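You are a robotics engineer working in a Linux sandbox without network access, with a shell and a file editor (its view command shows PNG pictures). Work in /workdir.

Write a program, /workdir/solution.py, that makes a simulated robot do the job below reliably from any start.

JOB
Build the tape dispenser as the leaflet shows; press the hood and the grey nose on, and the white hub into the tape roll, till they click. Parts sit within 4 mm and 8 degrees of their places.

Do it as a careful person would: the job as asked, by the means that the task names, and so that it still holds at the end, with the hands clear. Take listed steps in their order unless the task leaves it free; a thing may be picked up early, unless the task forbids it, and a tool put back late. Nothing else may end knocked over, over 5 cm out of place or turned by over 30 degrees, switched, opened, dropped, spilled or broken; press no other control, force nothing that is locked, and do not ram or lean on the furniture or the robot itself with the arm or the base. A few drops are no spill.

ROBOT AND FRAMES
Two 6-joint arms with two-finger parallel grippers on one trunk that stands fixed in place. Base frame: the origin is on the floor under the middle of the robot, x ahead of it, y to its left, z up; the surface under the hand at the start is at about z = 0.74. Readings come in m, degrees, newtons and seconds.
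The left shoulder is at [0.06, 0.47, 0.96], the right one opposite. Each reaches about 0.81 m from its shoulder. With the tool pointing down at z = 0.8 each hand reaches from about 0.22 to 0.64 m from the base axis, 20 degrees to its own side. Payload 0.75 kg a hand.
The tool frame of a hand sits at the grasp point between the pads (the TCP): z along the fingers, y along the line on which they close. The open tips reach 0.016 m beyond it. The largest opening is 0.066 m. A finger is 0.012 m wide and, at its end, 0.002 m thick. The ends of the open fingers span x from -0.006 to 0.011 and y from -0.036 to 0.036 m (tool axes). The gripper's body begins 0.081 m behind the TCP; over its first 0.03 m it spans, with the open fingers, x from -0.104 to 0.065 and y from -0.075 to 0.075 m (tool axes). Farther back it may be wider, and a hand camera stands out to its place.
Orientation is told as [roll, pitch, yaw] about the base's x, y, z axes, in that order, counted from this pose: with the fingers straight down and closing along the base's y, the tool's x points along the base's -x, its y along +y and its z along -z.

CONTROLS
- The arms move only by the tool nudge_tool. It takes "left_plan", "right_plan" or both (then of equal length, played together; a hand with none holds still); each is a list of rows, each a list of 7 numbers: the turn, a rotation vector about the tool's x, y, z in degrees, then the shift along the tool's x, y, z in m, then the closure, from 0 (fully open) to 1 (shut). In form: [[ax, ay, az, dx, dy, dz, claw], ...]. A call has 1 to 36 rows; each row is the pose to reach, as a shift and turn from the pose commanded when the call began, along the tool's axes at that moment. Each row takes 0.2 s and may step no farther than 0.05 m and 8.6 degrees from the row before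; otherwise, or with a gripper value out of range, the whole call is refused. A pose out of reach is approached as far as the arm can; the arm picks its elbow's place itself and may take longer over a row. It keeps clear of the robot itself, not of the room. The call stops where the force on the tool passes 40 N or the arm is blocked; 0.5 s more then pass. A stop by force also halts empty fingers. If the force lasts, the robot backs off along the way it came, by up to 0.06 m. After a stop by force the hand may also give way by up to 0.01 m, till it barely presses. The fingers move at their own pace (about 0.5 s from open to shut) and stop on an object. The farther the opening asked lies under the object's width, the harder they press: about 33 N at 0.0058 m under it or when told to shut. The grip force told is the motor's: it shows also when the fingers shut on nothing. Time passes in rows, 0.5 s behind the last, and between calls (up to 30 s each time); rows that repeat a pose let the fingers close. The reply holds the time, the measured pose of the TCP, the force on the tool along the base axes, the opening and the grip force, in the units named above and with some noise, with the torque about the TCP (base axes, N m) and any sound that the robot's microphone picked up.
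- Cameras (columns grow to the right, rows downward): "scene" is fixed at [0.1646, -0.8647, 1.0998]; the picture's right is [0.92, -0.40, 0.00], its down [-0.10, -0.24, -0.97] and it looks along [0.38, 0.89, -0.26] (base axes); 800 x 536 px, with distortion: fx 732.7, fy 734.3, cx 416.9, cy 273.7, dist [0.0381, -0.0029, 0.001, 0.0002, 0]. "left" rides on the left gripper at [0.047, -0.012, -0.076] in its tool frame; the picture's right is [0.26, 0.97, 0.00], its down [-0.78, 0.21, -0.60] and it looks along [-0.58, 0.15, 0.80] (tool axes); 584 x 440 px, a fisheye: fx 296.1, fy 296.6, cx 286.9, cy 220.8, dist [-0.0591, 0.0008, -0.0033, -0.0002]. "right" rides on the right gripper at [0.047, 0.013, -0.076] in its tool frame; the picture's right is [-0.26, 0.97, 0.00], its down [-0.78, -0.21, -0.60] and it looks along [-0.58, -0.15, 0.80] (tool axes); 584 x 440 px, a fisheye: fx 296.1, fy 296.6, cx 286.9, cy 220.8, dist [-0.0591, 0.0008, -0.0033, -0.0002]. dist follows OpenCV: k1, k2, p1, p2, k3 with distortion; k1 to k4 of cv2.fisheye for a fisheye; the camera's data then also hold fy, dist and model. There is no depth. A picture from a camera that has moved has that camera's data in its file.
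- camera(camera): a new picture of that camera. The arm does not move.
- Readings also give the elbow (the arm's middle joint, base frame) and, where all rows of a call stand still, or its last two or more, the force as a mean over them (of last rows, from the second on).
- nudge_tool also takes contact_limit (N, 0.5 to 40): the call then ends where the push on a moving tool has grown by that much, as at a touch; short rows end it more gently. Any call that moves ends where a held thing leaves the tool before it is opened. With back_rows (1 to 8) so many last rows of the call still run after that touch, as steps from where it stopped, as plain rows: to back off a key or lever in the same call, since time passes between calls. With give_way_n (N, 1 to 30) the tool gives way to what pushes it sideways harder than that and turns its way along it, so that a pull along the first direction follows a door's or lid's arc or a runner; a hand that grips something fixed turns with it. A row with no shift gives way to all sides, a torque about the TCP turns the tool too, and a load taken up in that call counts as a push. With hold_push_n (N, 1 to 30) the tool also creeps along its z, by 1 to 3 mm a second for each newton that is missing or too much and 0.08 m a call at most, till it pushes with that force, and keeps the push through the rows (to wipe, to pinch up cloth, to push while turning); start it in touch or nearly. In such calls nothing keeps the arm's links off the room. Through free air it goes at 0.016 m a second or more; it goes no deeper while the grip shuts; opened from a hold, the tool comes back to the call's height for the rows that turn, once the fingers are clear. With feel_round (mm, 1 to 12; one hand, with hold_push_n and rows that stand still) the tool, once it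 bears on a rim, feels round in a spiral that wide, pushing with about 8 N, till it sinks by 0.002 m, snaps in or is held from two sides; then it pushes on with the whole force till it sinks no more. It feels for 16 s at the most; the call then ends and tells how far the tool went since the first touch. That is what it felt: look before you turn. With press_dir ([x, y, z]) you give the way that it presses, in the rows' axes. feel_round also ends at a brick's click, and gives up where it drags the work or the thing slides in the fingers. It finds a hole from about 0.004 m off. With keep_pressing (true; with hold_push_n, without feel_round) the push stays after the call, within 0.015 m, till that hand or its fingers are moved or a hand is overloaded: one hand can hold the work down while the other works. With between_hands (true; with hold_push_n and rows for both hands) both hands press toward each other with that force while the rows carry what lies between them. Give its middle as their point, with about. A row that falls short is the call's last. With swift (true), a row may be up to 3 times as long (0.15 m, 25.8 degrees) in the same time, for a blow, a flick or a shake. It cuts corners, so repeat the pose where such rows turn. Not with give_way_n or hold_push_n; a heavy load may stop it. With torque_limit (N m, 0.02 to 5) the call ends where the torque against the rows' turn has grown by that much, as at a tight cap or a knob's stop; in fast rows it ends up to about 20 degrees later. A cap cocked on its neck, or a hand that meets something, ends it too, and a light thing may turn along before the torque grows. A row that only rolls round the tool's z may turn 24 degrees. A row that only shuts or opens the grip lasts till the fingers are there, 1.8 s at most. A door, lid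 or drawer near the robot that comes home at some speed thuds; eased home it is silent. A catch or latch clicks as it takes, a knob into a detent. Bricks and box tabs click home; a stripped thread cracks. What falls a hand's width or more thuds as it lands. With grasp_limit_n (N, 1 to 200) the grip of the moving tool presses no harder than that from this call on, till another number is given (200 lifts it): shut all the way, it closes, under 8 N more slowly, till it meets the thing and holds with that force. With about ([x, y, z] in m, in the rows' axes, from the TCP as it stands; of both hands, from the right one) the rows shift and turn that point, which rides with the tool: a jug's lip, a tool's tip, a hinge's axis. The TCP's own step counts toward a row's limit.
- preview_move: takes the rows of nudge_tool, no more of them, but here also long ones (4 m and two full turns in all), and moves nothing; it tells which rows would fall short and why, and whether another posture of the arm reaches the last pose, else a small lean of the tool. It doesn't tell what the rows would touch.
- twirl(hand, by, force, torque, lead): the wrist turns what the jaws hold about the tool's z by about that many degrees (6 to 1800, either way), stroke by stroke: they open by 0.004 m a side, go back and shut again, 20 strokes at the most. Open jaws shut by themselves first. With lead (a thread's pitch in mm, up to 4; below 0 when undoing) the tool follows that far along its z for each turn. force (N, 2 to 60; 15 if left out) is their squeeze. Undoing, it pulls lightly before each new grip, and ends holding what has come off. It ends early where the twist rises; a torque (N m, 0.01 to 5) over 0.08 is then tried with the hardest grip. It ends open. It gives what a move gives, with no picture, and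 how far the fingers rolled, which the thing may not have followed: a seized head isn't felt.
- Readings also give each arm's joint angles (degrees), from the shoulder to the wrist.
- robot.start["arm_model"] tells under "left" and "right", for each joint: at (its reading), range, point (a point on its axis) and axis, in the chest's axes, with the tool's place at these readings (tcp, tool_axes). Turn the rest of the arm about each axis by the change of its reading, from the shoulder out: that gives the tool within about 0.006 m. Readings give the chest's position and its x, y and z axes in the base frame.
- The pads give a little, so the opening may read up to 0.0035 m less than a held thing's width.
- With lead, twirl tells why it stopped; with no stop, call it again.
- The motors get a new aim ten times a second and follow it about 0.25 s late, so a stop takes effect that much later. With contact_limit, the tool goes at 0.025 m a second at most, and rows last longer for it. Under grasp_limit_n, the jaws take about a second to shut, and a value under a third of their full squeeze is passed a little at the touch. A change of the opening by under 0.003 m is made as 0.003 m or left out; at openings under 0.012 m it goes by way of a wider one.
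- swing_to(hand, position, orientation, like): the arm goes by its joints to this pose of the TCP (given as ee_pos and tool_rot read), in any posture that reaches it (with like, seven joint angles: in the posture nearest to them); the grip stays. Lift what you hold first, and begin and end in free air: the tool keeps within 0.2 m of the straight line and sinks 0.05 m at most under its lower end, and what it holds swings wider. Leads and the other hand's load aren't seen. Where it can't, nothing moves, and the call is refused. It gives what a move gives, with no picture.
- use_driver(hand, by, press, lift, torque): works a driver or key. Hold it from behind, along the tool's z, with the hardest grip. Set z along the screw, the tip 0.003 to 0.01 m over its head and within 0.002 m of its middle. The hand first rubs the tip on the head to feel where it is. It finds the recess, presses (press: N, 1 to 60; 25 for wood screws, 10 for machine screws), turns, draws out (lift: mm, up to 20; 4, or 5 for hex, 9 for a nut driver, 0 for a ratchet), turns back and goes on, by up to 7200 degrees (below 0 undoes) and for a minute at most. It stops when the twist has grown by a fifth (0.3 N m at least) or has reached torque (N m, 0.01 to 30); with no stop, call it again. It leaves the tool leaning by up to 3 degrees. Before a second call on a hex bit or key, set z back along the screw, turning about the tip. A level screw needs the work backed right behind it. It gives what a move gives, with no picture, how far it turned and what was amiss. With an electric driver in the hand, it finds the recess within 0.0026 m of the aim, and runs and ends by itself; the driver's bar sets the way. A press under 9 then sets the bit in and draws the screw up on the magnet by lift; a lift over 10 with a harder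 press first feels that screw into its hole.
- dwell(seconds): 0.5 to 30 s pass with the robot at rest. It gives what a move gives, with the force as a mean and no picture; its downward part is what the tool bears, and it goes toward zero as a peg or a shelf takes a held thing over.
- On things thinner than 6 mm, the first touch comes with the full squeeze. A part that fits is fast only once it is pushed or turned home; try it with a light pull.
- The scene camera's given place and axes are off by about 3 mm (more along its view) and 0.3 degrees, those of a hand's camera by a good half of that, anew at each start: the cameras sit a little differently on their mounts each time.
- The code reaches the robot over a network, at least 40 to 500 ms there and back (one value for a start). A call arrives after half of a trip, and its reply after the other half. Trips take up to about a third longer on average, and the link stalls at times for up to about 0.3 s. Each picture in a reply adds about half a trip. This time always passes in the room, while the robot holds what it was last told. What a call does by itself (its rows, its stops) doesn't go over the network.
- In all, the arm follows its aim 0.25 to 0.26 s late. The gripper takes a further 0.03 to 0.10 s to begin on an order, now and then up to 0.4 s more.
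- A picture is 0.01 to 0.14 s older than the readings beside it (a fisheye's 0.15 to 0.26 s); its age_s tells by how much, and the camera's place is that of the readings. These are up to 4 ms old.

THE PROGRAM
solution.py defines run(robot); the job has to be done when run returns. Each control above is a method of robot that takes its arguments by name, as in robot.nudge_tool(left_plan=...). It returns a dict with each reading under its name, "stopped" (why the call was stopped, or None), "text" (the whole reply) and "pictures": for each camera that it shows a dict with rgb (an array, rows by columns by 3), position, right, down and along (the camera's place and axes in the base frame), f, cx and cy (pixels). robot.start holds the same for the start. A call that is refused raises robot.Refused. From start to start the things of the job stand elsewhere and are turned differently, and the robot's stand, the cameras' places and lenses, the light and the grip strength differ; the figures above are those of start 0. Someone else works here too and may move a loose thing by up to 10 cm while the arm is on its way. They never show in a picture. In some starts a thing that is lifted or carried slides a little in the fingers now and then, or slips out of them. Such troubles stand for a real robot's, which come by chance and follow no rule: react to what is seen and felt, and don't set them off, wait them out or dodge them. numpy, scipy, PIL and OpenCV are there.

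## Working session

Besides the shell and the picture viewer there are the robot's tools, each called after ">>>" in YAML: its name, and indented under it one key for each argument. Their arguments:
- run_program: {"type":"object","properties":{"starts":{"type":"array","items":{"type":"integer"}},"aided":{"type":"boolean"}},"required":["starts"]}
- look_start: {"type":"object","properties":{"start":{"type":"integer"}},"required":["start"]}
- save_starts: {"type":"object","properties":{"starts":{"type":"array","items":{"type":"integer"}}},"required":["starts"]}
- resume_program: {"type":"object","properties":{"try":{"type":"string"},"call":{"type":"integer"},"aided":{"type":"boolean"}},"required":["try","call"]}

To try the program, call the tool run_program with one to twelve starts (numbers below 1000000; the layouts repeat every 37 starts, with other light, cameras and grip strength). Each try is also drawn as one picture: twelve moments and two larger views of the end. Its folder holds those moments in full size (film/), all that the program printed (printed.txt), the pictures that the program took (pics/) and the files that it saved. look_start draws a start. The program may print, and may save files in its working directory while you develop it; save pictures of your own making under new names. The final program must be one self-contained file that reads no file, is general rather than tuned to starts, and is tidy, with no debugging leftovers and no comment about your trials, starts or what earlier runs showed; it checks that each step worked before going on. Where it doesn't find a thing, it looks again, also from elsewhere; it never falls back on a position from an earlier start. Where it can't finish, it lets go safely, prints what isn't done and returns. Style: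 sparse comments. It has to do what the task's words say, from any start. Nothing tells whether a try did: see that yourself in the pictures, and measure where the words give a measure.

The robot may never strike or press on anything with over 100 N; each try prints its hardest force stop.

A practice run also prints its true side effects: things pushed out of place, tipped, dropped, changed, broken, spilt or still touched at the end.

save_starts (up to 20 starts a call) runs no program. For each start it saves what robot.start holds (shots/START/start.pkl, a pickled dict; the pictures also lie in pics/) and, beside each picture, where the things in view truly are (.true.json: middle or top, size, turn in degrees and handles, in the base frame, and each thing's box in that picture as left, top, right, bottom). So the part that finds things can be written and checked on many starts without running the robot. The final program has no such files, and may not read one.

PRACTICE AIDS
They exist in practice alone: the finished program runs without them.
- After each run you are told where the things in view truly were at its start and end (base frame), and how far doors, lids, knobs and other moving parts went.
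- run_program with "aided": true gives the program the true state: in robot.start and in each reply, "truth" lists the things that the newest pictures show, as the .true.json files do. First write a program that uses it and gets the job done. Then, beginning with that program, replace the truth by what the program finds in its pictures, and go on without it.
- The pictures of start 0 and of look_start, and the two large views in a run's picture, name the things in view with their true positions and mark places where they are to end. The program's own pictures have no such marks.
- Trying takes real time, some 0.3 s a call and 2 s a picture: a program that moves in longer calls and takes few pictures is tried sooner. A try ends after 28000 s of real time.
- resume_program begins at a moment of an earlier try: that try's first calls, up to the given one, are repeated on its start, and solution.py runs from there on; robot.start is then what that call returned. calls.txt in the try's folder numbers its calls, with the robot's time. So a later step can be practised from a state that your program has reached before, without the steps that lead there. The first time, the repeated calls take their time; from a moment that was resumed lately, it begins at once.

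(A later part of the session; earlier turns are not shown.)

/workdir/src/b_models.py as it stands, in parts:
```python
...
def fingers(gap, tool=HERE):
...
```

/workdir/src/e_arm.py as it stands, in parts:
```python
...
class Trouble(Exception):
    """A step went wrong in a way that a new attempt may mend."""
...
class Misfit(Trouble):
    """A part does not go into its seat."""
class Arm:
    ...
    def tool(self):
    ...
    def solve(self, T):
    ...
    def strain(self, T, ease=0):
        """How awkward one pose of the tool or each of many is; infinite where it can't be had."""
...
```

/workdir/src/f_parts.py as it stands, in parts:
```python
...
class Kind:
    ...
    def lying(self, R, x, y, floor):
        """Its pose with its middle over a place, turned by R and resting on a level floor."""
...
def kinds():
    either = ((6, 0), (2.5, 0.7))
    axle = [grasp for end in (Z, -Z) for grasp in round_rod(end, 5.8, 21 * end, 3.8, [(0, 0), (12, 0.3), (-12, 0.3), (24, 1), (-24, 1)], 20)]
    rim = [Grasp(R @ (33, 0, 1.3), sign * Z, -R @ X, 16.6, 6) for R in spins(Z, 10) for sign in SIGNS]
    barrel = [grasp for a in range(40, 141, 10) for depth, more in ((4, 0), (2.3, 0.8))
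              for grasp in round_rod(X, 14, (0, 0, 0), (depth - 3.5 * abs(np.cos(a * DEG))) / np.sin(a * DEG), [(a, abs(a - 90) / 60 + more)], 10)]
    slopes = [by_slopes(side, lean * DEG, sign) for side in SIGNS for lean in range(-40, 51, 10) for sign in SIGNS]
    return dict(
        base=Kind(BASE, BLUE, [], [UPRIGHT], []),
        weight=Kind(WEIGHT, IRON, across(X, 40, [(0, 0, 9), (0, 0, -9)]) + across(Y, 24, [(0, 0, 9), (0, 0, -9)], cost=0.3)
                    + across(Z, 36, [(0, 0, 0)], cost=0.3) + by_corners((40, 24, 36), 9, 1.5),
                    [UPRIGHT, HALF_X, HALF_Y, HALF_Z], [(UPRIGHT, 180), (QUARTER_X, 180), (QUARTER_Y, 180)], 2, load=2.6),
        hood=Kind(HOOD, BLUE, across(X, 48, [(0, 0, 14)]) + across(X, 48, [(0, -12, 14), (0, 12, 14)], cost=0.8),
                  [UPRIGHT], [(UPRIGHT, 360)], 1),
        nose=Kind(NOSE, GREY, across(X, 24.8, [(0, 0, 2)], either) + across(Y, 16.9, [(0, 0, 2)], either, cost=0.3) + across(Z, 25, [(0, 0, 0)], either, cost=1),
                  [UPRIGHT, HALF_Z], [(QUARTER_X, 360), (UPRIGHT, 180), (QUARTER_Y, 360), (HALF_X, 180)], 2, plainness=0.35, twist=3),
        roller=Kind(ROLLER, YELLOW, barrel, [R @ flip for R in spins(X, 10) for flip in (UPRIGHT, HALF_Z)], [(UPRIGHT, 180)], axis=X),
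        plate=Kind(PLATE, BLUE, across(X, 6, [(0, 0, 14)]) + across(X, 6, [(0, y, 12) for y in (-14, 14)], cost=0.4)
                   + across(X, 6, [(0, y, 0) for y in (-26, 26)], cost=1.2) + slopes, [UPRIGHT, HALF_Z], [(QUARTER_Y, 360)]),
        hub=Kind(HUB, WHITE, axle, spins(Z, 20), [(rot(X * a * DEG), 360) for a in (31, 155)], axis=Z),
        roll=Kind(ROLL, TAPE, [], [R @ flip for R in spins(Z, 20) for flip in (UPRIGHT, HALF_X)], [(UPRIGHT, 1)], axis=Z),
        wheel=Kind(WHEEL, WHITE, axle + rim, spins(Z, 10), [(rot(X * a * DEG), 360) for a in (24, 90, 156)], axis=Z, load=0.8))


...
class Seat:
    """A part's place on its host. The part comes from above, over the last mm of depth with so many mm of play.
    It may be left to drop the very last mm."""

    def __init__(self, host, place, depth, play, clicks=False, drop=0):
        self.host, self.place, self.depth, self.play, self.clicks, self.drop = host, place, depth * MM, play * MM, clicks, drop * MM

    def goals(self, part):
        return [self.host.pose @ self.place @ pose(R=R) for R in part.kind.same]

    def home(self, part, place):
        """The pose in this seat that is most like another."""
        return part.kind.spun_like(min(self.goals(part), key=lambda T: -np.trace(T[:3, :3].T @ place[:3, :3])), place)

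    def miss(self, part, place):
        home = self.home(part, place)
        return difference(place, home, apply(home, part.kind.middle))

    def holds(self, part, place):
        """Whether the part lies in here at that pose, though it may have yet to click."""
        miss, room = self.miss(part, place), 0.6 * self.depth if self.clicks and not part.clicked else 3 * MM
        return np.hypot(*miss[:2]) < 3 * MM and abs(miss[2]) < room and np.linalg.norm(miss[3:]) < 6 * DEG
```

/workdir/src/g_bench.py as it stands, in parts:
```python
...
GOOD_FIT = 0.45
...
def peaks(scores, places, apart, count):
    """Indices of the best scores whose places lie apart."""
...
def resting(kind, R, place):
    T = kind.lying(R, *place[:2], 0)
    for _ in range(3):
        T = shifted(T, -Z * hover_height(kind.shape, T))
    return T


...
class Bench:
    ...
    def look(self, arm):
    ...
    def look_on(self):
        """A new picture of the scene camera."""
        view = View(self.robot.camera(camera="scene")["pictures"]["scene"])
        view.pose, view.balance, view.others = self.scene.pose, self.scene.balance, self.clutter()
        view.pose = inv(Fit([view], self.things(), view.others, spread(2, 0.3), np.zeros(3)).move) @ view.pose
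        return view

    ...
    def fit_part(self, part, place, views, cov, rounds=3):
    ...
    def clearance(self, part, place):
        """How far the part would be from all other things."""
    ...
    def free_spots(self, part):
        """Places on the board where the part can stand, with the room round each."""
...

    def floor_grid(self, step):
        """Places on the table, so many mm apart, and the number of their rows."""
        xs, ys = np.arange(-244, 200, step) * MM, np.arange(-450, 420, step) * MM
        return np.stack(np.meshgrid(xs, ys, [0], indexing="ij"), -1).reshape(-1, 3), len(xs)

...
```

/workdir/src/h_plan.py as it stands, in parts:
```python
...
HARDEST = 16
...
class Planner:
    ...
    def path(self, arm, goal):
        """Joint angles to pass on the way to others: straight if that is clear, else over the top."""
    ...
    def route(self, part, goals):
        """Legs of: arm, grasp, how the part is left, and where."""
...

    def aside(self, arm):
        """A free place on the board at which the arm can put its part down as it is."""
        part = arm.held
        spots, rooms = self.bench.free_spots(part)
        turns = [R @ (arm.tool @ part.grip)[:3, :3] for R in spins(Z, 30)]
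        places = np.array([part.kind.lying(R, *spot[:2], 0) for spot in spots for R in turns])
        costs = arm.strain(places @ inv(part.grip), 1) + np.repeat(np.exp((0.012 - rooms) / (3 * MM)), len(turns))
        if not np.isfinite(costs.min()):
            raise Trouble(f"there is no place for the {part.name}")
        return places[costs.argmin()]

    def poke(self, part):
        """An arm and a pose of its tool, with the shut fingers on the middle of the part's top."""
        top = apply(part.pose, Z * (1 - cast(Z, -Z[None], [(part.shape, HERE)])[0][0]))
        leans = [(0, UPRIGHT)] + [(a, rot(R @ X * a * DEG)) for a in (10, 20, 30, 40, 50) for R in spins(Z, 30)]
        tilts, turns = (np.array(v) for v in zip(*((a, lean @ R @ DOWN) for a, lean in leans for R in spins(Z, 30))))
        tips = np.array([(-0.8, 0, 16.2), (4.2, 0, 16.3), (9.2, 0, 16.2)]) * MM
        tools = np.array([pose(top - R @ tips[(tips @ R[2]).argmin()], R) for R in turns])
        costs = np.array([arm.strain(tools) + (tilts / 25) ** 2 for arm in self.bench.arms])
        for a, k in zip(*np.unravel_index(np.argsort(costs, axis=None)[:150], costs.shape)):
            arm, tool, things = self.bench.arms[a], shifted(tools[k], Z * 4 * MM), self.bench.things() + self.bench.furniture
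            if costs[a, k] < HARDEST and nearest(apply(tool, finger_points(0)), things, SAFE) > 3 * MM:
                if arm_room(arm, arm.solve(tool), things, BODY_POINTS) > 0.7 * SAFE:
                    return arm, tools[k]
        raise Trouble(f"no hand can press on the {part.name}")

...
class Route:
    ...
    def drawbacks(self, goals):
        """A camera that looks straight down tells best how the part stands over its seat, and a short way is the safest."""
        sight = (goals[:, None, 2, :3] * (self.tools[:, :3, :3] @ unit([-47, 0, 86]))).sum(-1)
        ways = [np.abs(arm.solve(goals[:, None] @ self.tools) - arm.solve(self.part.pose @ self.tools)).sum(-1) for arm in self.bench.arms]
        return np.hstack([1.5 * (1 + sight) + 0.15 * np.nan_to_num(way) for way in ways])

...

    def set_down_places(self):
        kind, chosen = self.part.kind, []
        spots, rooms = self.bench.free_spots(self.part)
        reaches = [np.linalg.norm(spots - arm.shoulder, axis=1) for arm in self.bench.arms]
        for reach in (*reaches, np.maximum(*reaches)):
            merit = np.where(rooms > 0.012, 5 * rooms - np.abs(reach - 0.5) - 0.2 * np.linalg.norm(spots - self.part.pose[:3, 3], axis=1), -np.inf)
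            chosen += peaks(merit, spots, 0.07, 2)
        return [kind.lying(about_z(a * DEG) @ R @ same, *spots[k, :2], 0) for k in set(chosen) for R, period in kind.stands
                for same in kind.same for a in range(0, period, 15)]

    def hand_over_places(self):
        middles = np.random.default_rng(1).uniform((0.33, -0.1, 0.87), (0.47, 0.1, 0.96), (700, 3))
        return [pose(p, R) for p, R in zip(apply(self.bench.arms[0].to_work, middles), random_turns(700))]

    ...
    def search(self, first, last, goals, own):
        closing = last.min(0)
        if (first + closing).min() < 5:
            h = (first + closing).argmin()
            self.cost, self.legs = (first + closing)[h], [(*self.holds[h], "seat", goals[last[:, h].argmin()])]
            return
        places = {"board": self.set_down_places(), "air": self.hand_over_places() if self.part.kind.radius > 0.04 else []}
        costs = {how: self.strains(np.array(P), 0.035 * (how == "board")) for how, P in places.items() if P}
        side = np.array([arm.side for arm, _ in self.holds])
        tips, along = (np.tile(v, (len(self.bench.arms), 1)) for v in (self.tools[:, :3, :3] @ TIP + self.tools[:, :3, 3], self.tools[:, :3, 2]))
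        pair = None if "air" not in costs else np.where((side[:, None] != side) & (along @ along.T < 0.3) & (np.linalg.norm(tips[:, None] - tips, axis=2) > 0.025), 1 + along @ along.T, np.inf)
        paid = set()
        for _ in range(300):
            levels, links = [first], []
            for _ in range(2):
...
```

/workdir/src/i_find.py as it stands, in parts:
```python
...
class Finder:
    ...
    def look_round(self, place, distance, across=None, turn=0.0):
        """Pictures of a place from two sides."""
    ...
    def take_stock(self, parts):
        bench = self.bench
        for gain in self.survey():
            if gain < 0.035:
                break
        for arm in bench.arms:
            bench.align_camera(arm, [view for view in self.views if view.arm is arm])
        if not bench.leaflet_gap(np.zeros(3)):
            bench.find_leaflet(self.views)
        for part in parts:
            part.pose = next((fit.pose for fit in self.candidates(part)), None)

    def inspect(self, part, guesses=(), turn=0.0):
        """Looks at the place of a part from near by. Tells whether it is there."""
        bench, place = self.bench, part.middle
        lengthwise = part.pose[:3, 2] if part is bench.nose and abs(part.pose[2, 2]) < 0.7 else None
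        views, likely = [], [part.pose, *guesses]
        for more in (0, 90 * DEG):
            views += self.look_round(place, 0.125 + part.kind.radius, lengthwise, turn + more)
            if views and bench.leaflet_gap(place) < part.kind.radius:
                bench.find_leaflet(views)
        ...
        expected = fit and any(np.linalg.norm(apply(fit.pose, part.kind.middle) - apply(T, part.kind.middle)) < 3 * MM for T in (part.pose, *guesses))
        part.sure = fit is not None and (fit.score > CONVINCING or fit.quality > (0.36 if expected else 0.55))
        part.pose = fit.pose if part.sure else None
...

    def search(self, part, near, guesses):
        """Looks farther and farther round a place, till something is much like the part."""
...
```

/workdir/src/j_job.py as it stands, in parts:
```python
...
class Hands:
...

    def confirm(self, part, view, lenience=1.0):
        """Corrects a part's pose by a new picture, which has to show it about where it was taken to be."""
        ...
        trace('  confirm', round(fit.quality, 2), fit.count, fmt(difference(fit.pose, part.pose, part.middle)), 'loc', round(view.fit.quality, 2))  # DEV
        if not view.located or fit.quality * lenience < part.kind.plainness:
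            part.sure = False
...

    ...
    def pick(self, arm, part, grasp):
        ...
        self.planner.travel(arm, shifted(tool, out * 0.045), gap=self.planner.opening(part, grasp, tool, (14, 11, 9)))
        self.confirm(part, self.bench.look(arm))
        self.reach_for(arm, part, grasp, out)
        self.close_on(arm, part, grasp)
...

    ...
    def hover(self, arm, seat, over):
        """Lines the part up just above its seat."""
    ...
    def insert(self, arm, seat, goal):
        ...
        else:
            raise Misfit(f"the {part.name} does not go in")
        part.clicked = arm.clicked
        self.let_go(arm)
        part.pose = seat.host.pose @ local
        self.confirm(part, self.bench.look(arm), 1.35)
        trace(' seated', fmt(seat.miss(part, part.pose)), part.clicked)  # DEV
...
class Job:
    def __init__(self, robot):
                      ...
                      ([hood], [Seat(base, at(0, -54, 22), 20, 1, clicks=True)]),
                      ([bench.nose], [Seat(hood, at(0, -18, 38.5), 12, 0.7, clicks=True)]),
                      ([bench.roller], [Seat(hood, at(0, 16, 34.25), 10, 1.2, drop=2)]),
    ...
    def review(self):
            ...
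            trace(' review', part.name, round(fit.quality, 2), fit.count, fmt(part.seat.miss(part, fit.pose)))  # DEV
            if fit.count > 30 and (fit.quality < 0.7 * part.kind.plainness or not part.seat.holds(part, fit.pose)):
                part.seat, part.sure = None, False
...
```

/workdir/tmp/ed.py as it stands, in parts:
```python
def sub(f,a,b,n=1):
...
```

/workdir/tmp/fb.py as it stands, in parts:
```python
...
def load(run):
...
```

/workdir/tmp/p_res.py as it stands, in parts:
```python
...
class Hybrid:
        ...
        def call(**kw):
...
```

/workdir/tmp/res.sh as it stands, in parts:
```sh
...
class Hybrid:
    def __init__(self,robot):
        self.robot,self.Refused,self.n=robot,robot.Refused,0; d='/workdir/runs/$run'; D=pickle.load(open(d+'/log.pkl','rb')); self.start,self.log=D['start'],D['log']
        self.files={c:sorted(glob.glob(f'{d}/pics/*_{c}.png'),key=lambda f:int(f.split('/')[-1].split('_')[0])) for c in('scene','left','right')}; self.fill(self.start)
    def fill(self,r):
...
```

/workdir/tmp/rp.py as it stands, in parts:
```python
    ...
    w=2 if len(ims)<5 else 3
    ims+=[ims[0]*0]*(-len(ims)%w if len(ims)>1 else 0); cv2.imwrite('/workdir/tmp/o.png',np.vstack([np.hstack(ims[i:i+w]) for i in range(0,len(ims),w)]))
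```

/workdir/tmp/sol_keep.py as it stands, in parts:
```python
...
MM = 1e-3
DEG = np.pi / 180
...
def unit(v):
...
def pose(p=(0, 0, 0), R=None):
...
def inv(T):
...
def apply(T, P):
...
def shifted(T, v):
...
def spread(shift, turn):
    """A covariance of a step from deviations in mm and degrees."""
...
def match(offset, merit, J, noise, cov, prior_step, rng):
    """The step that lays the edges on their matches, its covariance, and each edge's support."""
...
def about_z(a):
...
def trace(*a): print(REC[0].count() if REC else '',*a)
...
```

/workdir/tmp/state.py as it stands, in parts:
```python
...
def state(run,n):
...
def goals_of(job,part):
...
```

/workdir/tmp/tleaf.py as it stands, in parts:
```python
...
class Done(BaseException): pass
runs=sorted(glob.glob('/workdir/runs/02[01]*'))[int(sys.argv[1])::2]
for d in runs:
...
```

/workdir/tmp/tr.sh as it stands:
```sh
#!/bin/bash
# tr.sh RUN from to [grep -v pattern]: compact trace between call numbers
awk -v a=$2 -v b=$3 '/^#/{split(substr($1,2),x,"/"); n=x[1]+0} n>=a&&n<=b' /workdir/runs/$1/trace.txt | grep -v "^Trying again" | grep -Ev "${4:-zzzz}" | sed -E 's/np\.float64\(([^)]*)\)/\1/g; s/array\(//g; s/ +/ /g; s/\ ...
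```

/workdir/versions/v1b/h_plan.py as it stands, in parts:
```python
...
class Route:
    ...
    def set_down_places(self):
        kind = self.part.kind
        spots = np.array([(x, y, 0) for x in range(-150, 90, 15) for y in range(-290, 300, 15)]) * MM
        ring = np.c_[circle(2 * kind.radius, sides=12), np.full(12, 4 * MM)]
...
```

```bash
cd /workdir && grep -E "^#(145|158|178|182|1042|1054|1057)/" runs/025_start232/trace.txt | cut -d' ' -f1 | uniq | tr '\n' ' '; ls runs/025_start232/pics | grep png | sort -n | sed -n 1,6p | tr '\n' ' '; cat > tmp/raw.py <<'EOF'
"""raw.py RUN call...: the raw pictures taken at these call numbers"""
import sys,pickle,glob,cv2,numpy as np
d='/workdir/runs/'+sys.argv[1]; D=pickle.load(open(d+'/log.pkl','rb'))
files={c:sorted(glob.glob(f'{d}/pics/*_{c}.png'),key=lambda f:int(f.split('/')[-1].split('_')[0])) for c in('scene','left','right')}
for c in D['start']['pictures']: files[c].pop(0)
at={}
for n,(nm,k,r) in enumerate(D['log'],1):
    for c in r.get('pictures',{}):
        f=files[c].pop(0)
        if nm=='camera': at[n]=f
ims=[]
for a in sys.argv[2:]:
    n=min(at,key=lambda m:abs(m-int(a))); im=cv2.imread(at[n]); im=(255*(im/255.)**0.65).astype(np.uint8)
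    im=cv2.resize(im[70:310,150:450],None,fx=1.7,fy=1.7,interpolation=cv2.INTER_CUBIC) if im.shape[1]==584 else cv2.resize(im,(510,408))
    cv2.putText(im,f'#{n}',(3,14),0,0.5,(255,255,255)); ims.append(im)
ims+=[ims[0]*0]*(-len(ims)%3)
cv2.imwrite('/workdir/tmp/o.png',np.vstack([np.hstack(ims[i:i+3]) for i in range(0,len(ims),3)]))
EOF
python3 tmp/raw.py 025_start232 143 158 178 1042 1054 1057
```

```text
#145/p45 #158/p50 #178/p56 #182/p57 #1042/p394 #1054/p395 #1057/p396 000_left.png 000_right.png 000_scene.png 006_right.png 008_right.png 011_right.png 
```

View /workdir/tmp/o.png

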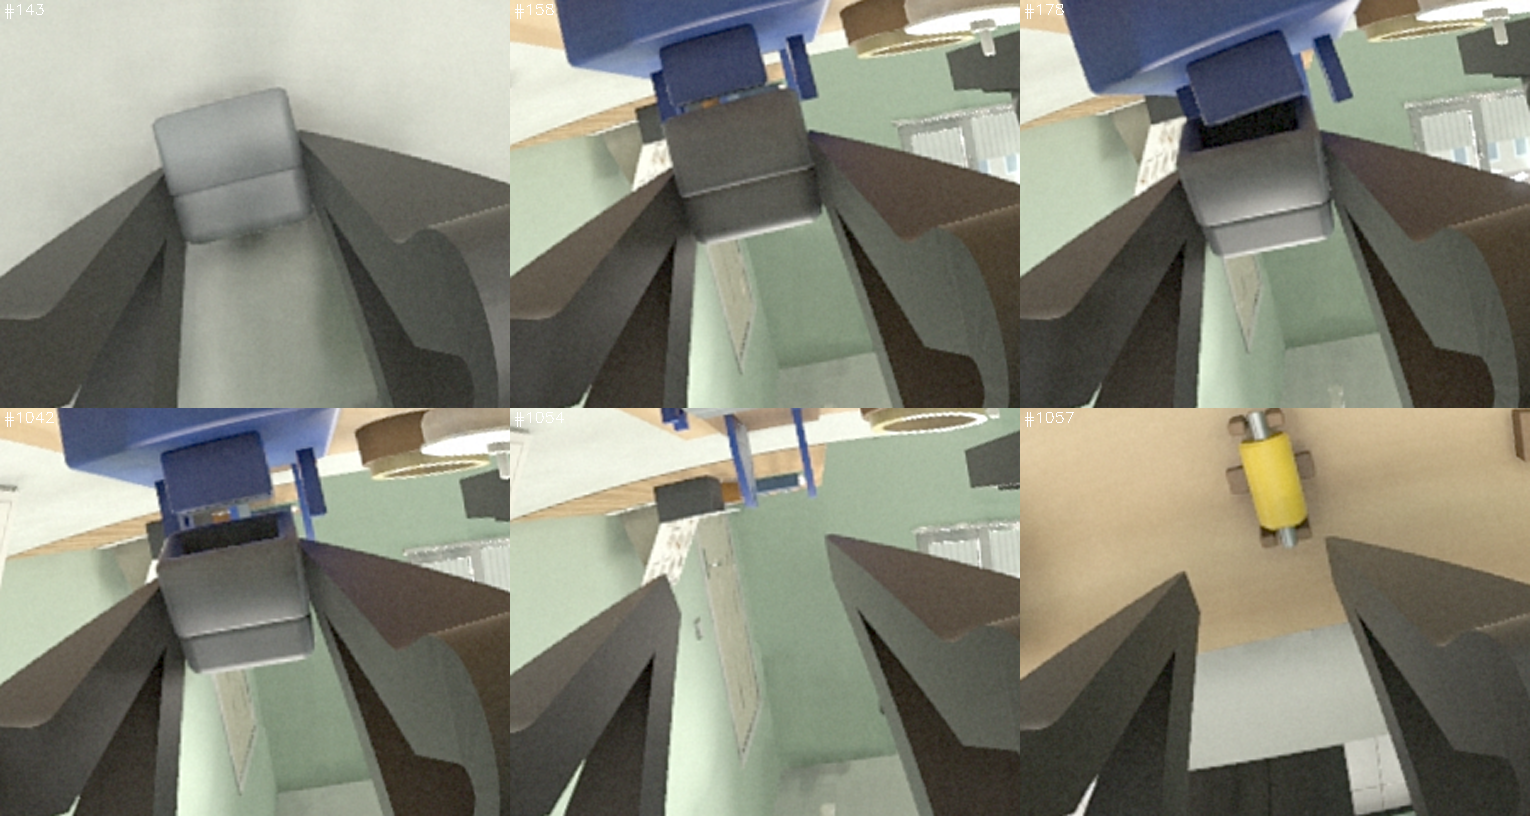

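```bash
cd /workdir && cat > tmp/sstat.py <<'EOF'
import re,glob,sys,pickle,numpy as np
rows={}
for f in sorted(glob.glob('runs/0*/trace.txt')):
    if not re.search(r'/(018|019|020|021|025|02[6-9]|03\d)_',f): continue
    log=pickle.load(open(f[:-9]+'log.pkl','rb'))['log']
    part=None; cur=None
    for l in open(f):
        m=re.match(r'#(\d+)/p\d+\s+(.*)',l)
        if not m: continue
        n,t=int(m.group(1)),m.group(2)
        r=re.match(r"(.*?) route .*, (\d+)\)\]",t)
        if r: part,tilt=r.group(1),int(r.group(2))
        if t.startswith('hover'):
            if cur is None:
                p=list(log[n-1][2]['pictures'].values())[0]
                cur=dict(run=f.split('/')[1],part=part,tilt=tilt,sight=round(np.degrees(np.arccos(-p['along'][2]))),hov=0,n0=n,mis=0)
            cur['hov']+=1
        if cur and 'does not go in' in t: cur['mis']+=1
        if cur and (t.startswith('seated') or 'TROUBLE' in t):
            cur['feel']=sum('feel_round' in k for _,k,_ in log[cur['n0']:n]); cur['ok']=t.startswith('seated')
            if not any(x['run']==cur['run'] and not x['ok'] for x in rows.get(cur['part'],[])): rows.setdefault(cur['part'],[]).append(cur)
            cur=None
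for part,R in rows.items():
    if part=='nose':
        print(' '.join(f"{r['sight']}/{r['tilt']}:h{r['hov']}f{r['feel']}{'' if r['ok'] else 'X'}" for r in sorted(R,key=lambda r:r['sight'])))
    for lo,hi in((0,25),(25,45),(45,65),(65,85),(85,180)):
        S=[r for r in R if lo<=r['sight']<hi]
        if S: print(f"{part:18s} sight {lo}-{hi}: n {len(S)} hovers {np.mean([r['hov'] for r in S]):.1f} felt {sum(r['feel']>0 for r in S)} failed {sum(not r['ok'] for r in S)}")
EOF
python3 tmp/sstat.py
```

```text
weight             sight 0-25: n 87 hovers 2.4 felt 15 failed 2
weight             sight 25-45: n 3 hovers 2.0 felt 1 failed 0
weight             sight 45-65: n 7 hovers 1.7 felt 0 failed 0
weight             sight 65-85: n 5 hovers 2.4 felt 0 failed 0
weight             sight 85-180: n 9 hovers 2.8 felt 2 failed 0
hood               sight 0-25: n 47 hovers 2.3 felt 2 failed 0
hood               sight 25-45: n 3 hovers 1.7 felt 0 failed 0
hood               sight 45-65: n 4 hovers 2.5 felt 0 failed 0
hood               sight 65-85: n 2 hovers 2.0 felt 0 failed 0
13/32:h3f0X 13/50:h6f1 13/50:h3f1 15/52:h2f0 15/50:h2f0 16/51:h3f0 16/50:h3f0 16/49:h5f0 16/50:h5f0 16/50:h4f0 17/31:h18f4X 17/50:h1f0 17/51:h6f0 17/50:h2f0 17/50:h6f1 17/50:h3f0 17/20:h2f0 17/50:h1f0 18/49:h5f0 18/50:h3f1 18/50:h4f0 18/50:h6f1 18/49:h6f1X 19/50:h3f1 19/50:h1f1 20/51:h3f0 20/50:h1f1 20/49:h4f0 21/57:h3f0 21/60:h4f0 22/50:h1f0 23/60:h1f0 24/59:h3f1 24/50:h3f0 25/60:h2f1 26/60:h6f0 26/61:h5f1 26/60:h2f0 26/60:h4f0 26/59:h2f0 26/50:h2f1 26/59:h4f0 28/60:h2f0 29/60:h1f0 29/60:h4f0 85/53:h2f1 85/50:h2f0 88/55:h14f4X 95/60:h1f0 95/60:h4f1X 103/70:h4f0 103/70:h8f2X 105/70:h3f1 106/70:h7f1
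nose               sight 0-25: n 34 hovers 3.7 felt 11 failed 3
nose               sight 25-45: n 11 hovers 3.1 felt 3 failed 0
nose               sight 85-180: n 9 hovers 5.0 felt 6 failed 3
roller             sight 0-25: n 19 hovers 1.8 felt 0 failed 0
roller             sight 25-45: n 27 hovers 2.2 felt 0 failed 1
roller             sight 45-65: n 4 hovers 2.0 felt 0 failed 0
side plate         sight 0-25: n 87 hovers 3.7 felt 19 failed 2
side plate         sight 25-45: n 8 hovers 3.6 felt 0 failed 1
side plate         sight 65-85: n 4 hovers 5.0 felt 0 failed 0
side plate         sight 85-180: n 3 hovers 4.7 felt 0 failed 0
hub                sight 0-25: n 12 hovers 5.2 felt 1 failed 4
hub                sight 25-45: n 40 hovers 3.7 felt 1 failed 3
hub with the roll  sight 0-25: n 28 hovers 2.3 felt 2 failed 1
hub with the roll  sight 25-45: n 17 hovers 2.3 felt 3 failed 0
```

```bash
cd /workdir && tmp/tr.sh 025_start232 1165 2100 "hover|grip|sunk|press|at grasp|passing" | awk '{k=$0; sub(/^#[^ ]+ /,"",k); if(k!=p) print; p=k}' | cut -c1-110 | head -32; python3 tmp/raw.py 025_start232 1072 1103 1131 1170 1200 1215
```

```text
#1165 TROUBLE the roller does not go in
#1167 roller route 1.1 1 [('right', 14, False, 'seat', 4)]
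#1176 confirm 0.66 74 [ 0.23 -0.13 -0.32 0. 0.28 -0.23] loc 0.6
#1176 seated [-0.01 0.5 -0.32 0. 0.28 -0.27] False
#1176 side plate route 0.6 0 [('left', 6, False, 'seat', 30)]
#1180 confirm 0.58 180 [-0.12 0.1 -0.95 0.29 -0.01 -0.1 ] loc 0.74
#1191 side plate route 0.4 1 [('left', 6, False, 'seat', 30)]
#1206 confirm 0.59 186 [ 0.12 0.04 -0.63 0.14 -0.28 -0.52] loc 0.6
#1206 seated [ 0.38 0.06 -0.63 0.14 -0.28 -0.56] False
#1206 side plate route 0.5 0 [('left', 6, False, 'seat', 20)]
#1210 confirm 0.65 182 [-0. 0.05 -0.29 -0.04 -0.05 -0.21] loc 0.77
#1217 side plate route 0.4 1 [('left', 6, False, 'seat', 20)]
#1235 confirm 0.64 172 [-0.08 -0. -0.49 0.01 0.04 0.05] loc 0.66
#1235 seated [ 0.21 0.12 -0.49 0.01 0.04 -0.02] False
#1243 inspect tape roll 2 (0.99, 0.86, 0.87, 816, [-0.06, 0.05, 0.12, -0.08, -0.1 , 0. ]))
#1243 hub route 0.4 0 [('left', 6, False, 'seat', 0)]
#1245 confirm 0.81 203 [-0.15 -0.02 -0.41 -0.31 0.25 0. ] loc 0.72
#1256 hub route 0.4 1 [('left', 6, False, 'seat', 1)]
#1281 confirm 0.78 206 [ 0.01 -0.17 -0.54 -0.34 -0.2 -0. ] loc 0.66
#1281 seated [ 0.01 -0.17 -0.54 -0.34 -0.2 -0. ] True
#1281 hub with the roll route 6.2 0 [('left', 6, False, 'air', 45), ('right', 17, False, 'seat', 40)]
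#1283 confirm 0.79 374 [ 0.36 -0.1 -0.67 0.19 -0.05 0. ] loc 0.61
#1287 TROUBLE the fingers missed the hub with the roll
#1293 inspect hub with the roll 2 (1.15, 0.66, 0.73, 941, [ 0.07, 0.21, 0.08, -0.01, 0.24, -80.28]))
#1293 hub with the roll route 6.2 0 [('left', 6, False, 'air', 45), ('right', 17, False, 'seat', 40)]
#1296 confirm 0.75 380 [-0.02 0.2 0.19 0.27 -0.23 -0. ] loc 0.67
#1303 hub with the roll route 6.2 1 [('left', 6, False, 'air', 45), ('right', 17, False, 'seat', 40)]
#1318 hub with the roll route 0.6 1 [('right', 17, False, 'seat', 40)]
#1348 TROUBLE the hub with the roll does not go in
#1351 hub with the roll route 0.4 1 [('right', 17, False, 'seat', 30)]
#1379 TROUBLE the hub with the roll does not go in
#1382 hub with the roll route 0.4 1 [('right', 17, False, 'seat', 30)]
```

View /workdir/tmp/o.png

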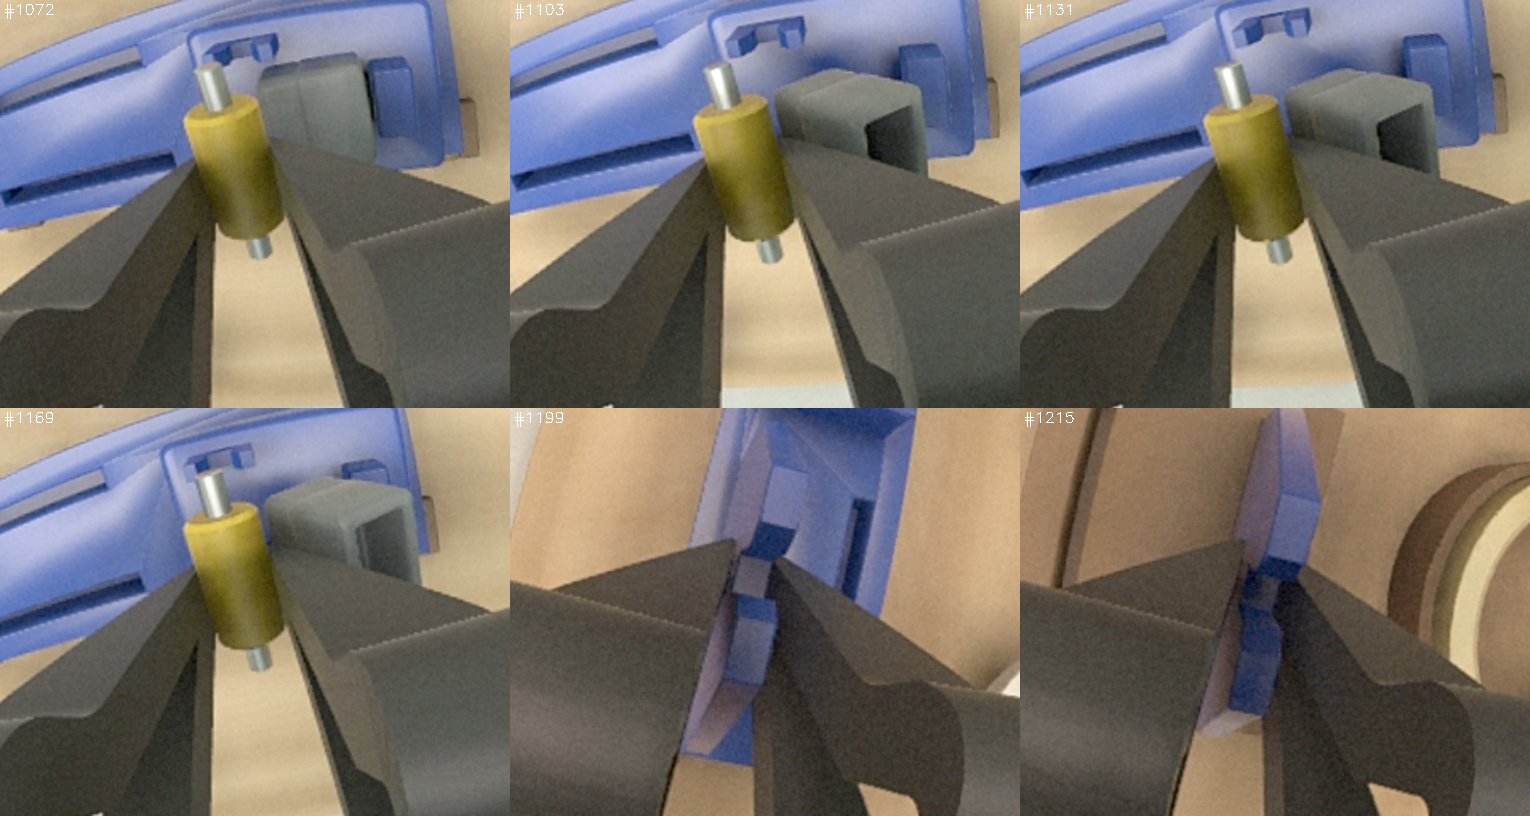

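```bash
cd /workdir && cat > tmp/cstat.py <<'EOF'
import re,glob,numpy as np
Q={};V={}
for f in sorted(glob.glob('runs/0*/trace.txt')):
    if not re.search(r'/(019|020|021|025|02[6-9]|03\d)_',f): continue
    for l in open(f):
        r=re.match(r"#\S+\s+(.*?) route",l)
        if r: part=r.group(1)
        c=re.match(r"#\S+\s+confirm (\S+) (\d+)",l)
        if c: q=(float(c.group(1)),int(c.group(2)))
        if re.match(r"#\S+\s+seated",l): Q.setdefault(part,[]).append(q)
        v=re.match(r"#\S+\s+review (.*?) (\d\.\d+) (\d+)",l)
        if v: V.setdefault(v.group(1),[]).append((float(v.group(2)),int(v.group(3))))
for n,D in(('seated',Q),('review',V)):
  for p,q in D.items(): print(n,p,len(q),sorted(q)[:7],'median',np.median([a for a,b in q]),'least count',min(b for a,b in q))
EOF
python3 tmp/cstat.py; for s in 223 226 229 230 231; do echo == $s; grep -B4 -A1 "TROUBLE" runs/025_start$s/trace.txt | grep -v "^Trying\|^--" | sed -E 's/np\.float64\(([^)]*)\)/\1/g; s/ +/ /g; s/\/p[0-9]+//' | uniq | cut -c1-125 | tail -n 11; done
```

```text
seated weight 87 [(0.56, 121), (0.61, 117), (0.61, 119), (0.62, 108), (0.63, 109), (0.67, 113), (0.67, 117)] median 0.8 least count 90
seated hood 44 [(0.56, 430), (0.56, 448), (0.57, 450), (0.58, 430), (0.59, 424), (0.6, 429), (0.61, 360)] median 0.65 least count 360
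seated nose 41 [(0.3, 133), (0.55, 93), (0.55, 93), (0.58, 81), (0.63, 96), (0.74, 86), (0.74, 108)] median 0.82 least count 64
seated roller 39 [(0.56, 86), (0.57, 85), (0.58, 57), (0.6, 69), (0.61, 45), (0.63, 66), (0.65, 60)] median 0.71 least count 45
seated side plate 80 [(0.46, 185), (0.48, 184), (0.49, 181), (0.49, 186), (0.5, 179), (0.51, 193), (0.54, 176)] median 0.61 least count 142
seated hub 34 [(0.36, 194), (0.55, 208), (0.6, 200), (0.61, 203), (0.63, 207), (0.67, 202), (0.67, 212)] median 0.745 least count 194
seated hub with the roll 33 [(0.59, 363), (0.6, 395), (0.62, 337), (0.62, 368), (0.64, 350), (0.64, 356), (0.64, 369)] median 0.7 least count 260
review hood 49 [(0.0, 0), (0.0, 0), (0.46, 48), (0.49, 290), (0.51, 58), (0.51, 355), (0.51, 361)] median 0.58 least count 0
review nose 47 [(0.0, 0), (0.0, 0), (0.0, 0), (0.0, 0), (0.53, 128), (0.57, 128), (0.58, 130)] median 0.66 least count 0
review roller 45 [(0.0, 0), (0.0, 0), (0.0, 0), (0.0, 0), (0.51, 72), (0.58, 88), (0.59, 86)] median 0.67 least count 0
review side plate 90 [(0.41, 116), (0.48, 126), (0.5, 118), (0.51, 119), (0.52, 129), (0.54, 128), (0.55, 121)] median 0.66 least count 83
review hub with the roll 33 [(0.45, 685), (0.47, 574), (0.47, 612), (0.48, 571), (0.48, 663), (0.48, 667), (0.5, 597)] median 0.54 least count 537
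== 223
#42 grip 0.76 174 [-0.5 0.17 0.41 -0.14 -0.35 -0. ] loc 0.53 gap 0.0396
#44 grip 0.88 174 [-0.01 -0.01 0.06 0.03 0.08 0.04] loc 0.56 gap 0.0396
#44 weight route 1.8 1 [('left', 40, False, 'seat', 40)]
#45 TROUBLE the left arm was stopped on its way
#47 grip 0.89 174 [ 0.01 -0.04 -0.05 0.22 0.06 0.12] loc 0.58 gap 0.0396
#47 weight route 1.8 1 [('left', 40, False, 'seat', 40)]
#49 TROUBLE the left arm was stopped on its way
#53 grip 0.82 173 [ 0.09 -0.05 -0.21 -0.25 0.25 -0.16] loc 0.75 gap 0.0396
== 226
#70 inspect weight 2 (1.42, 0.38, 0.86, 347, array([ 0.21, 0.04, -0.05, 0.02, -0. , 0.05]))
#70 weight route 1.4 0 [('left', 40, False, 'seat', 20)]
#74 confirm 0.09 104 [ 0.73 0.05 0.17 -0.04 0.08 0.45] loc 0.65
#74 TROUBLE the weight is not where it was
#78 inspect weight 2 (0.12, 0.01, 0.1, 340, array([ 2.17, 4.94, 6.06, 78.06, 25.05, -33.04]))
#321 confirm 0.84 382 [ 0.15 0.04 0.21 -0.28 -0.31 -0. ] loc 0.68
#324 at grasp [ 0.64 0.38 -0.33 -0.12 -0.08 0.31]
#326 grip 0.84 311 [ 0.28 -0.2 -0.38 0.13 0.2 0.03] loc 0.74 gap 0.0046
#327 TROUBLE the left arm was stopped on its way
The hub with the roll has fallen.
== 229
#331 hub with the roll route 7.3 0 [('left', 6, False, 'air', 45), ('right', 17, False, 'seat', 60)]
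#333 confirm 0.81 395 [ 0.22 -0.05 -0.48 -0.43 -0.36 -0. ] loc 0.69
#336 at grasp [-0.01 -0.89 1.13 -0.18 -0.15 0.15]
#337 TROUBLE the fingers missed the hub with the roll
#343 inspect hub with the roll 2 (1.25, 0.52, 0.72, 942, array([ -0.56, 0.39, 0.3 , 0.68, -0.28, -132.61]))
== 230
#160 sunk [ 2.68 1.57 13.92 0.58 -0.27 -0.12] [-8.71 -4.59 8.9 ] 
#162 grip 0.7 86 [-0. -0.06 -0.14 0.02 -0.28 -0.09] loc 0.72 gap 0.0242
#162 TROUBLE the nose does not go in
#164 grip 0.69 75 [ 0.02 -0. -0.1 0.16 -0.1 0.08] loc 0.71 gap 0.0242
== 231
#256 hub route 0.6 0 [('left', 6, False, 'seat', 12)]
#258 confirm 0.82 202 [-0.07 -0.02 -0.09 -0.69 -0.32 0. ] loc 0.69
#261 at grasp [1.05 1.03 0.15 0.09 0.02 0.42]
#262 TROUBLE the fingers missed the hub
#272 inspect hub 2 (1.33, 0.59, 0.71, 640, array([ -0.09, 0.01, -0.09, 0.72, -0.33, -90.13]))
```

```bash
cd /workdir/tmp && python3 calls.py 025_start229 336 340 | cut -c1-190; python3 calls.py 025_start231 261 264| cut -c1-190; python3 calls.py 025_start232 1286 1289| cut -c1-190; python3 calls.py 025_start226 324 330| cut -c1-190; cd ..; tmp/tr.sh 025_start226 327 345 | cut -c1-130 | head; grep -c "fingers missed" runs/02[01]_*/trace.txt runs/019_*/trace.txt | grep -v ":0"; python3 tmp/raw.py 025_start229 333 336 341
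```

```text
336 camera left
337 nudge l 3 [0. 0. 0. 0. 0. 0. 1.] q [ 35.5  24.4 107.6  -1.   48.5 -40.9] F [-5.9, 4.3, 3.1] z 0.8083 gap 0.0125  
338 nudge l 3 [0.   0.   0.   0.   0.   0.   0.69] q [ 35.5  24.4 107.6  -1.   48.6 -40.8] F [2.0, -0.8, 1.9] z 0.8082 gap 0.0203  
339 nudge l 5 [ -1.43  -1.53  -0.1   -2.9    3.67 -51.     0.69] q [ 35.5  20.3 106.1  -0.8  54.5 -40.8] F [-0.6, 0.9, -8.1] z 0.8434 gap 0.0203  
340 nudge l 17 [ -9.14  -0.9  -98.43 -15.33 -39.7   -4.61   0.  ] q [ 45.2  18.7 107.4 -10.5  56.3  73.1] F [10.5, -9.7, -4.0] z 0.8514 gap 0.0658  
261 camera left
262 nudge l 3 [0. 0. 0. 0. 0. 0. 1.] q [  52.1   44.6   71.3  -11.6   53.9 -132.6] F [1.9, -4.2, 5.0] z 0.8066 gap 0.0125  
263 nudge l 3 [0.   0.   0.   0.   0.   0.   0.69] q [  52.1   44.6   71.3  -11.4   53.9 -132.7] F [-1.2, 0.0, -0.3] z 0.8066 gap 0.0203  
264 nudge l 5 [ -2.12   2.03  -0.33  15.08   6.74 -58.56   0.69] q [  52.3   41.1   70.8  -10.8   57.8 -133.8] F [-1.1, 0.8, -8.6] z 0.8411 gap 0.0203  
1286 camera left
1287 nudge l 3 [0. 0. 0. 0. 0. 0. 1.] q [ 47.   23.8 109.   -3.4  46.7 -26.6] F [1.0, -1.0, 4.3] z 0.8073 gap 0.0123  
1288 nudge l 3 [0.   0.   0.   0.   0.   0.   0.69] q [ 47.   23.8 109.   -3.6  46.7 -26.5] F [-5.7, 6.2, 2.0] z 0.8070 gap 0.0204  
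1289 nudge l 5 [ -1.22  -1.74  -0.36  -4.37   5.83 -50.27   0.69] q [ 47.1  19.6 107.6  -3.5  52.2 -26.6] F [-1.2, 0.8, -9.7] z 0.8420 gap 0.0204  
324 camera left
325 nudge l 3 [0. 0. 0. 0. 0. 0. 1.] q [  33.7   13.5  125.3   -1.1   41.  -141.8] F [-3.4, 1.0, 6.2] z 0.8124 gap 0.0046  
326 camera left
327 nudge l 4 [ -1.14   1.63  -0.12   5.8    3.28 -47.85   1.  ] q [  33.6    8.4  123.6   -1.1   47.9 -141.6] F [1.1, -0.9, 1.3] z 0.8476 gap 0.0  stopped in row 4 (left hand): the held thi
328 nudge l 3 [0. 0. 0. 0. 0. 0. 1.] q [  33.6    8.4  123.6   -1.1   47.9 -141.6] F [1.3, -1.3, 1.0] z 0.8476 gap 0.0  
329 swing l None None q [  33.6    8.4  123.6   -1.1   47.9 -141.6] F [-2.6, 1.5, -2.1] z 0.8476 gap 0.0  
330 nudge l 36 [  -0.26    8.62 -145.71  -22.64   21.04    0.47    0.  ] q [ 42.4   9.1 122.4  -8.5  51.4  17.6] F [-8.2, 8.4, 0.4] z 0.8494 gap 0.0661  
#327 TROUBLE the left arm was stopped on its way
The hub with the roll has fallen.
#334 inspect hub with the roll 2 (1.29, 0.58, 0.78, 948, [ 0.66, -0.99, -3.8 , 0.15, 0.52, -15.58]))
#334 hub with the roll route 7.2 0 [('left', 6, False, 'air', 45), ('right', 17, False, 'seat', 60)]
#336 confirm 0.85 389 [-0.04 -0.11 -0.02 -0.42 -0.1 -0. ] loc 0.7
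#339 at grasp [ 0.99 0.2 -0.9 -0.23 0. -0.01]
#341 grip 0.84 323 [ 0.17 -0.25 -0.95 0.16 0.57 0.14] loc 0.72 gap 0.0046
#343 grip 0.83 321 [ 0.18 0.26 0.04 -0.04 -0.26 0. ] loc 0.7 gap 0.0046
#343 hub with the roll route 7.2 1 [('left', 6, False, 'air', 45), ('right', 17, False, 'seat', 60)]
runs/021_start11/trace.txt:2
runs/021_start13/trace.txt:14
runs/021_start16/trace.txt:2
runs/021_start8/trace.txt:2
```

View /workdir/tmp/o.png

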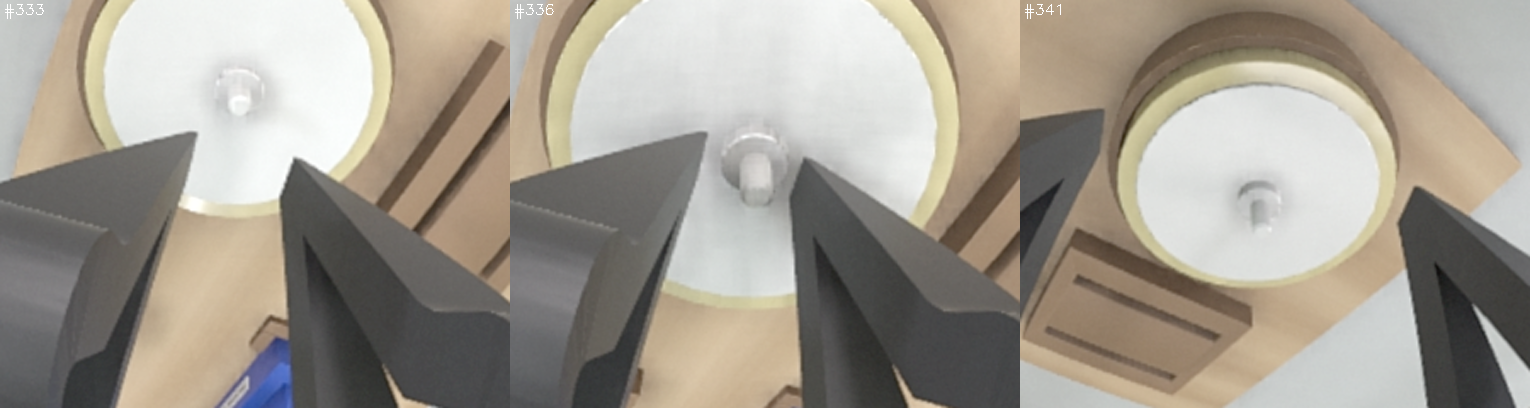

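```bash
cd /workdir/tmp && python3 - <<'EOF'
from ed import sub
# shallower axle grip
sub('f_parts.py','21 * end, 3.8,','21 * end, 3.2,')
# tries of a seat
sub('f_parts.py','''    It may be left to drop the very last mm."""

    def __init__(self, host, place, depth, play, clicks=False, drop=0):
        self.host, self.place, self.depth, self.play, self.clicks, self.drop = host, place, depth * MM, play * MM, clicks, drop * MM
''','''    It may be left to drop the very last mm. After so many tries it may have turned in the fingers."""

    def __init__(self, host, place, depth, play, clicks=False, drop=0, tries=3):
        self.host, self.place, self.clicks, self.tries = host, place, clicks, tries
        self.depth, self.play, self.drop = depth * MM, play * MM, drop * MM
''')
sub('j_job.py','12, 0.7, clicks=True)','12, 0.7, clicks=True, tries=1)')
sub('j_job.py','''        for _ in range(3):
            self.hover(arm, seat, over)''','''        for _ in range(seat.tries):
            self.hover(arm, seat, over)''')
sub('j_job.py','''        else:
            raise Misfit(''','''        else:
            part.failed.append((arm, part.grasp))
            raise Misfit(''')
# stricter checks
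sub('j_job.py','def confirm(self, part, view, lenience=1.0):','def confirm(self, part, view, least=GOOD_FIT):')
sub('j_job.py','fit.quality * lenience < part.kind.plainness','fit.quality < least')
sub('j_job.py','self.confirm(part, self.bench.look(arm))\n','self.confirm(part, self.bench.look(arm), part.kind.plainness)\n',2)
sub('j_job.py','self.confirm(part, self.bench.look(arm), 1.35)','self.confirm(part, self.bench.look(arm))',2)
sub('i_find.py','(0.36 if expected else 0.55)','(0.42 if expected else 0.55)')
sub('j_job.py','''        bench = self.bench
        views = self.finder.look_round(apply(bench.base.pose, np.array([0, -10, 60]) * MM), 0.22)
        for part in [p for p in bench.built if p.seat and p not in bench.weights]:
            fit = bench.fit_part(part, part.pose, views, spread(2, 2))
''','''        bench, views = self.bench, []
        for turn in (0, 90 * DEG):
            views += self.finder.look_round(apply(bench.base.pose, np.array([0, -10, 60]) * MM), 0.22, turn=turn)
            fits = {p: bench.fit_part(p, p.pose, views, spread(2, 2)) for p in bench.built if p.seat and p not in bench.weights}
            if all(fit.count > 30 for fit in fits.values()):
                break
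        for part, fit in fits.items():
''')
sub('j_job.py','fit.quality < 0.7 * part.kind.plainness or','fit.quality < 0.36 or')
# the view on a small part
sub('h_plan.py','''"""A camera that looks straight down tells best how the part stands over its seat, and a short way is the safest."""
        sight = (goals''','''"""A camera that looks straight down tells best how a part, above all a small one, stands over its seat. A short way is the safest."""
        slant = 1 + (goals''')
sub('h_plan.py','''        return np.hstack([1.5 * (1 + sight) + 0.15''','''        return np.hstack([1.5 * slant + 5 * slant ** 2 * (self.part.kind.radius < 0.025) + 0.15''')
# places to lay a part down
s=open('../src/h_plan.py').read()
a=s.index("    def set_down_places(self):"); b=s.index("    def hand_over_places(self):")
s=s[:a]+s[b:]
a=s.index("    def aside(self, arm):"); b=s.index("    def poke(self, part):")
s=s[:a]+'''    def aside(self, arm):
        """A free place on the board at which the arm can put its part down: lying firmly if it can, else as it is."""
        part = arm.held
        for rests in (part.kind.rests, [((arm.tool @ part.grip)[:3, :3], 360)]):
            places = np.array(self.bench.set_down_places(part, rests))
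            costs = arm.strain(places @ inv(part.grip), 1)
            if costs.min() < HARDEST:
                return places[costs.argmin()]
        raise Trouble(f"there is no place for the {part.name}")

'''+s[b:]
s=s.replace('''        places = {"board": self.set_down_places(), "air": self.hand_over_places() if self.part.kind.radius > 0.04 else []}''','''        kind = self.part.kind
        places = {"board": self.bench.set_down_places(self.part, kind.stands), "air": self.hand_over_places() if kind.radius > 0.04 else []}''')
open('../src/h_plan.py','w').write(s)
sub('g_bench.py','''    def floor_grid(self, step):''','''    def set_down_places(self, part, rests):
        """Poses of the part, lying in those ways at free spots that are handy for either arm or for both."""
        (spots, rooms), chosen = self.free_spots(part), []
        merit = 5 * rooms - 0.05 * np.exp((0.011 - rooms) / (2 * MM)) - 0.2 * np.linalg.norm(spots - part.pose[:3, 3], axis=1)
        reaches = [np.linalg.norm(spots - arm.shoulder, axis=1) for arm in self.arms]
        for reach in (*reaches, np.maximum(*reaches)):
            chosen += peaks(merit - np.abs(reach - 0.5), spots, 0.07, 2)
        return [part.kind.lying(about_z(a * DEG) @ R @ same, *spots[k, :2], 0) for k in set(chosen) for R, period in rests
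                for same in part.kind.same for a in range(0, period, 15)]

    def floor_grid(self, step):''')
EOF
cat > e1.py <<'EOF'
from state import *
def show_aside(job,arm):
    b=job.bench; t=time.time(); pl=job.planner.aside(arm); tool=pl@inv(arm.held.grip)
    print(arm.held.name,pl[:3,3]*1e3,pl[2,:3],'tilt',np.degrees(np.arccos(-tool[2,2])),round(time.time()-t,1),'room',b.clearance(arm.held,shifted(pl,Z*0.02)),len(job.planner.path(arm,arm.solve(shifted(pl,Z*0.02)@inv(arm.held.grip)))))
job=state('021_start8',1181); show_aside(job,job.bench.arms[0])
job=state('025_start232',186); show_aside(job,job.bench.arms[1])
EOF
cat > e2.py <<'EOF'
from state import *
job=state('025_start232',134); b=job.bench; print({k:round(v.radius,4) for k,v in b.kinds.items()})
t=time.time(); legs=job.planner.route(b.nose,goals_of(job,b.nose)); print(time.time()-t)
a,g,h,T=legs[-1]; print(np.degrees(np.arccos(-((T@g.tool)[:3,:3]@unit([-47,0,86]))[2])))
EOF
python3 e1.py & python3 e2.py; wait
```

```text
{'base': np.float64(0.1021), 'weight': np.float64(0.0295), 'hood': np.float64(0.0452), 'nose': np.float64(0.0195), 'roller': np.float64(0.0211), 'plate': np.float64(0.0574), 'hub': np.float64(0.0417), 'roll': np.float64(0.0476), 'wheel': np.float64(0.0476)}
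nose route 6.6 1 [('right', 25, False, 'board', 0), ('right', 25, False, 'seat', 40)]
6.969729900360107
11.34288254344185
hub [-90.   -5.   25.8] [ 0.27 -0.32 -0.91] tilt 20.267644225060263 0.2 room 0.020000000000000004 1
nose [ -60.   -260.      8.45] [0. 1. 0.] tilt 20.217369345256934 0.3 room 0.020000000000000004 3
```

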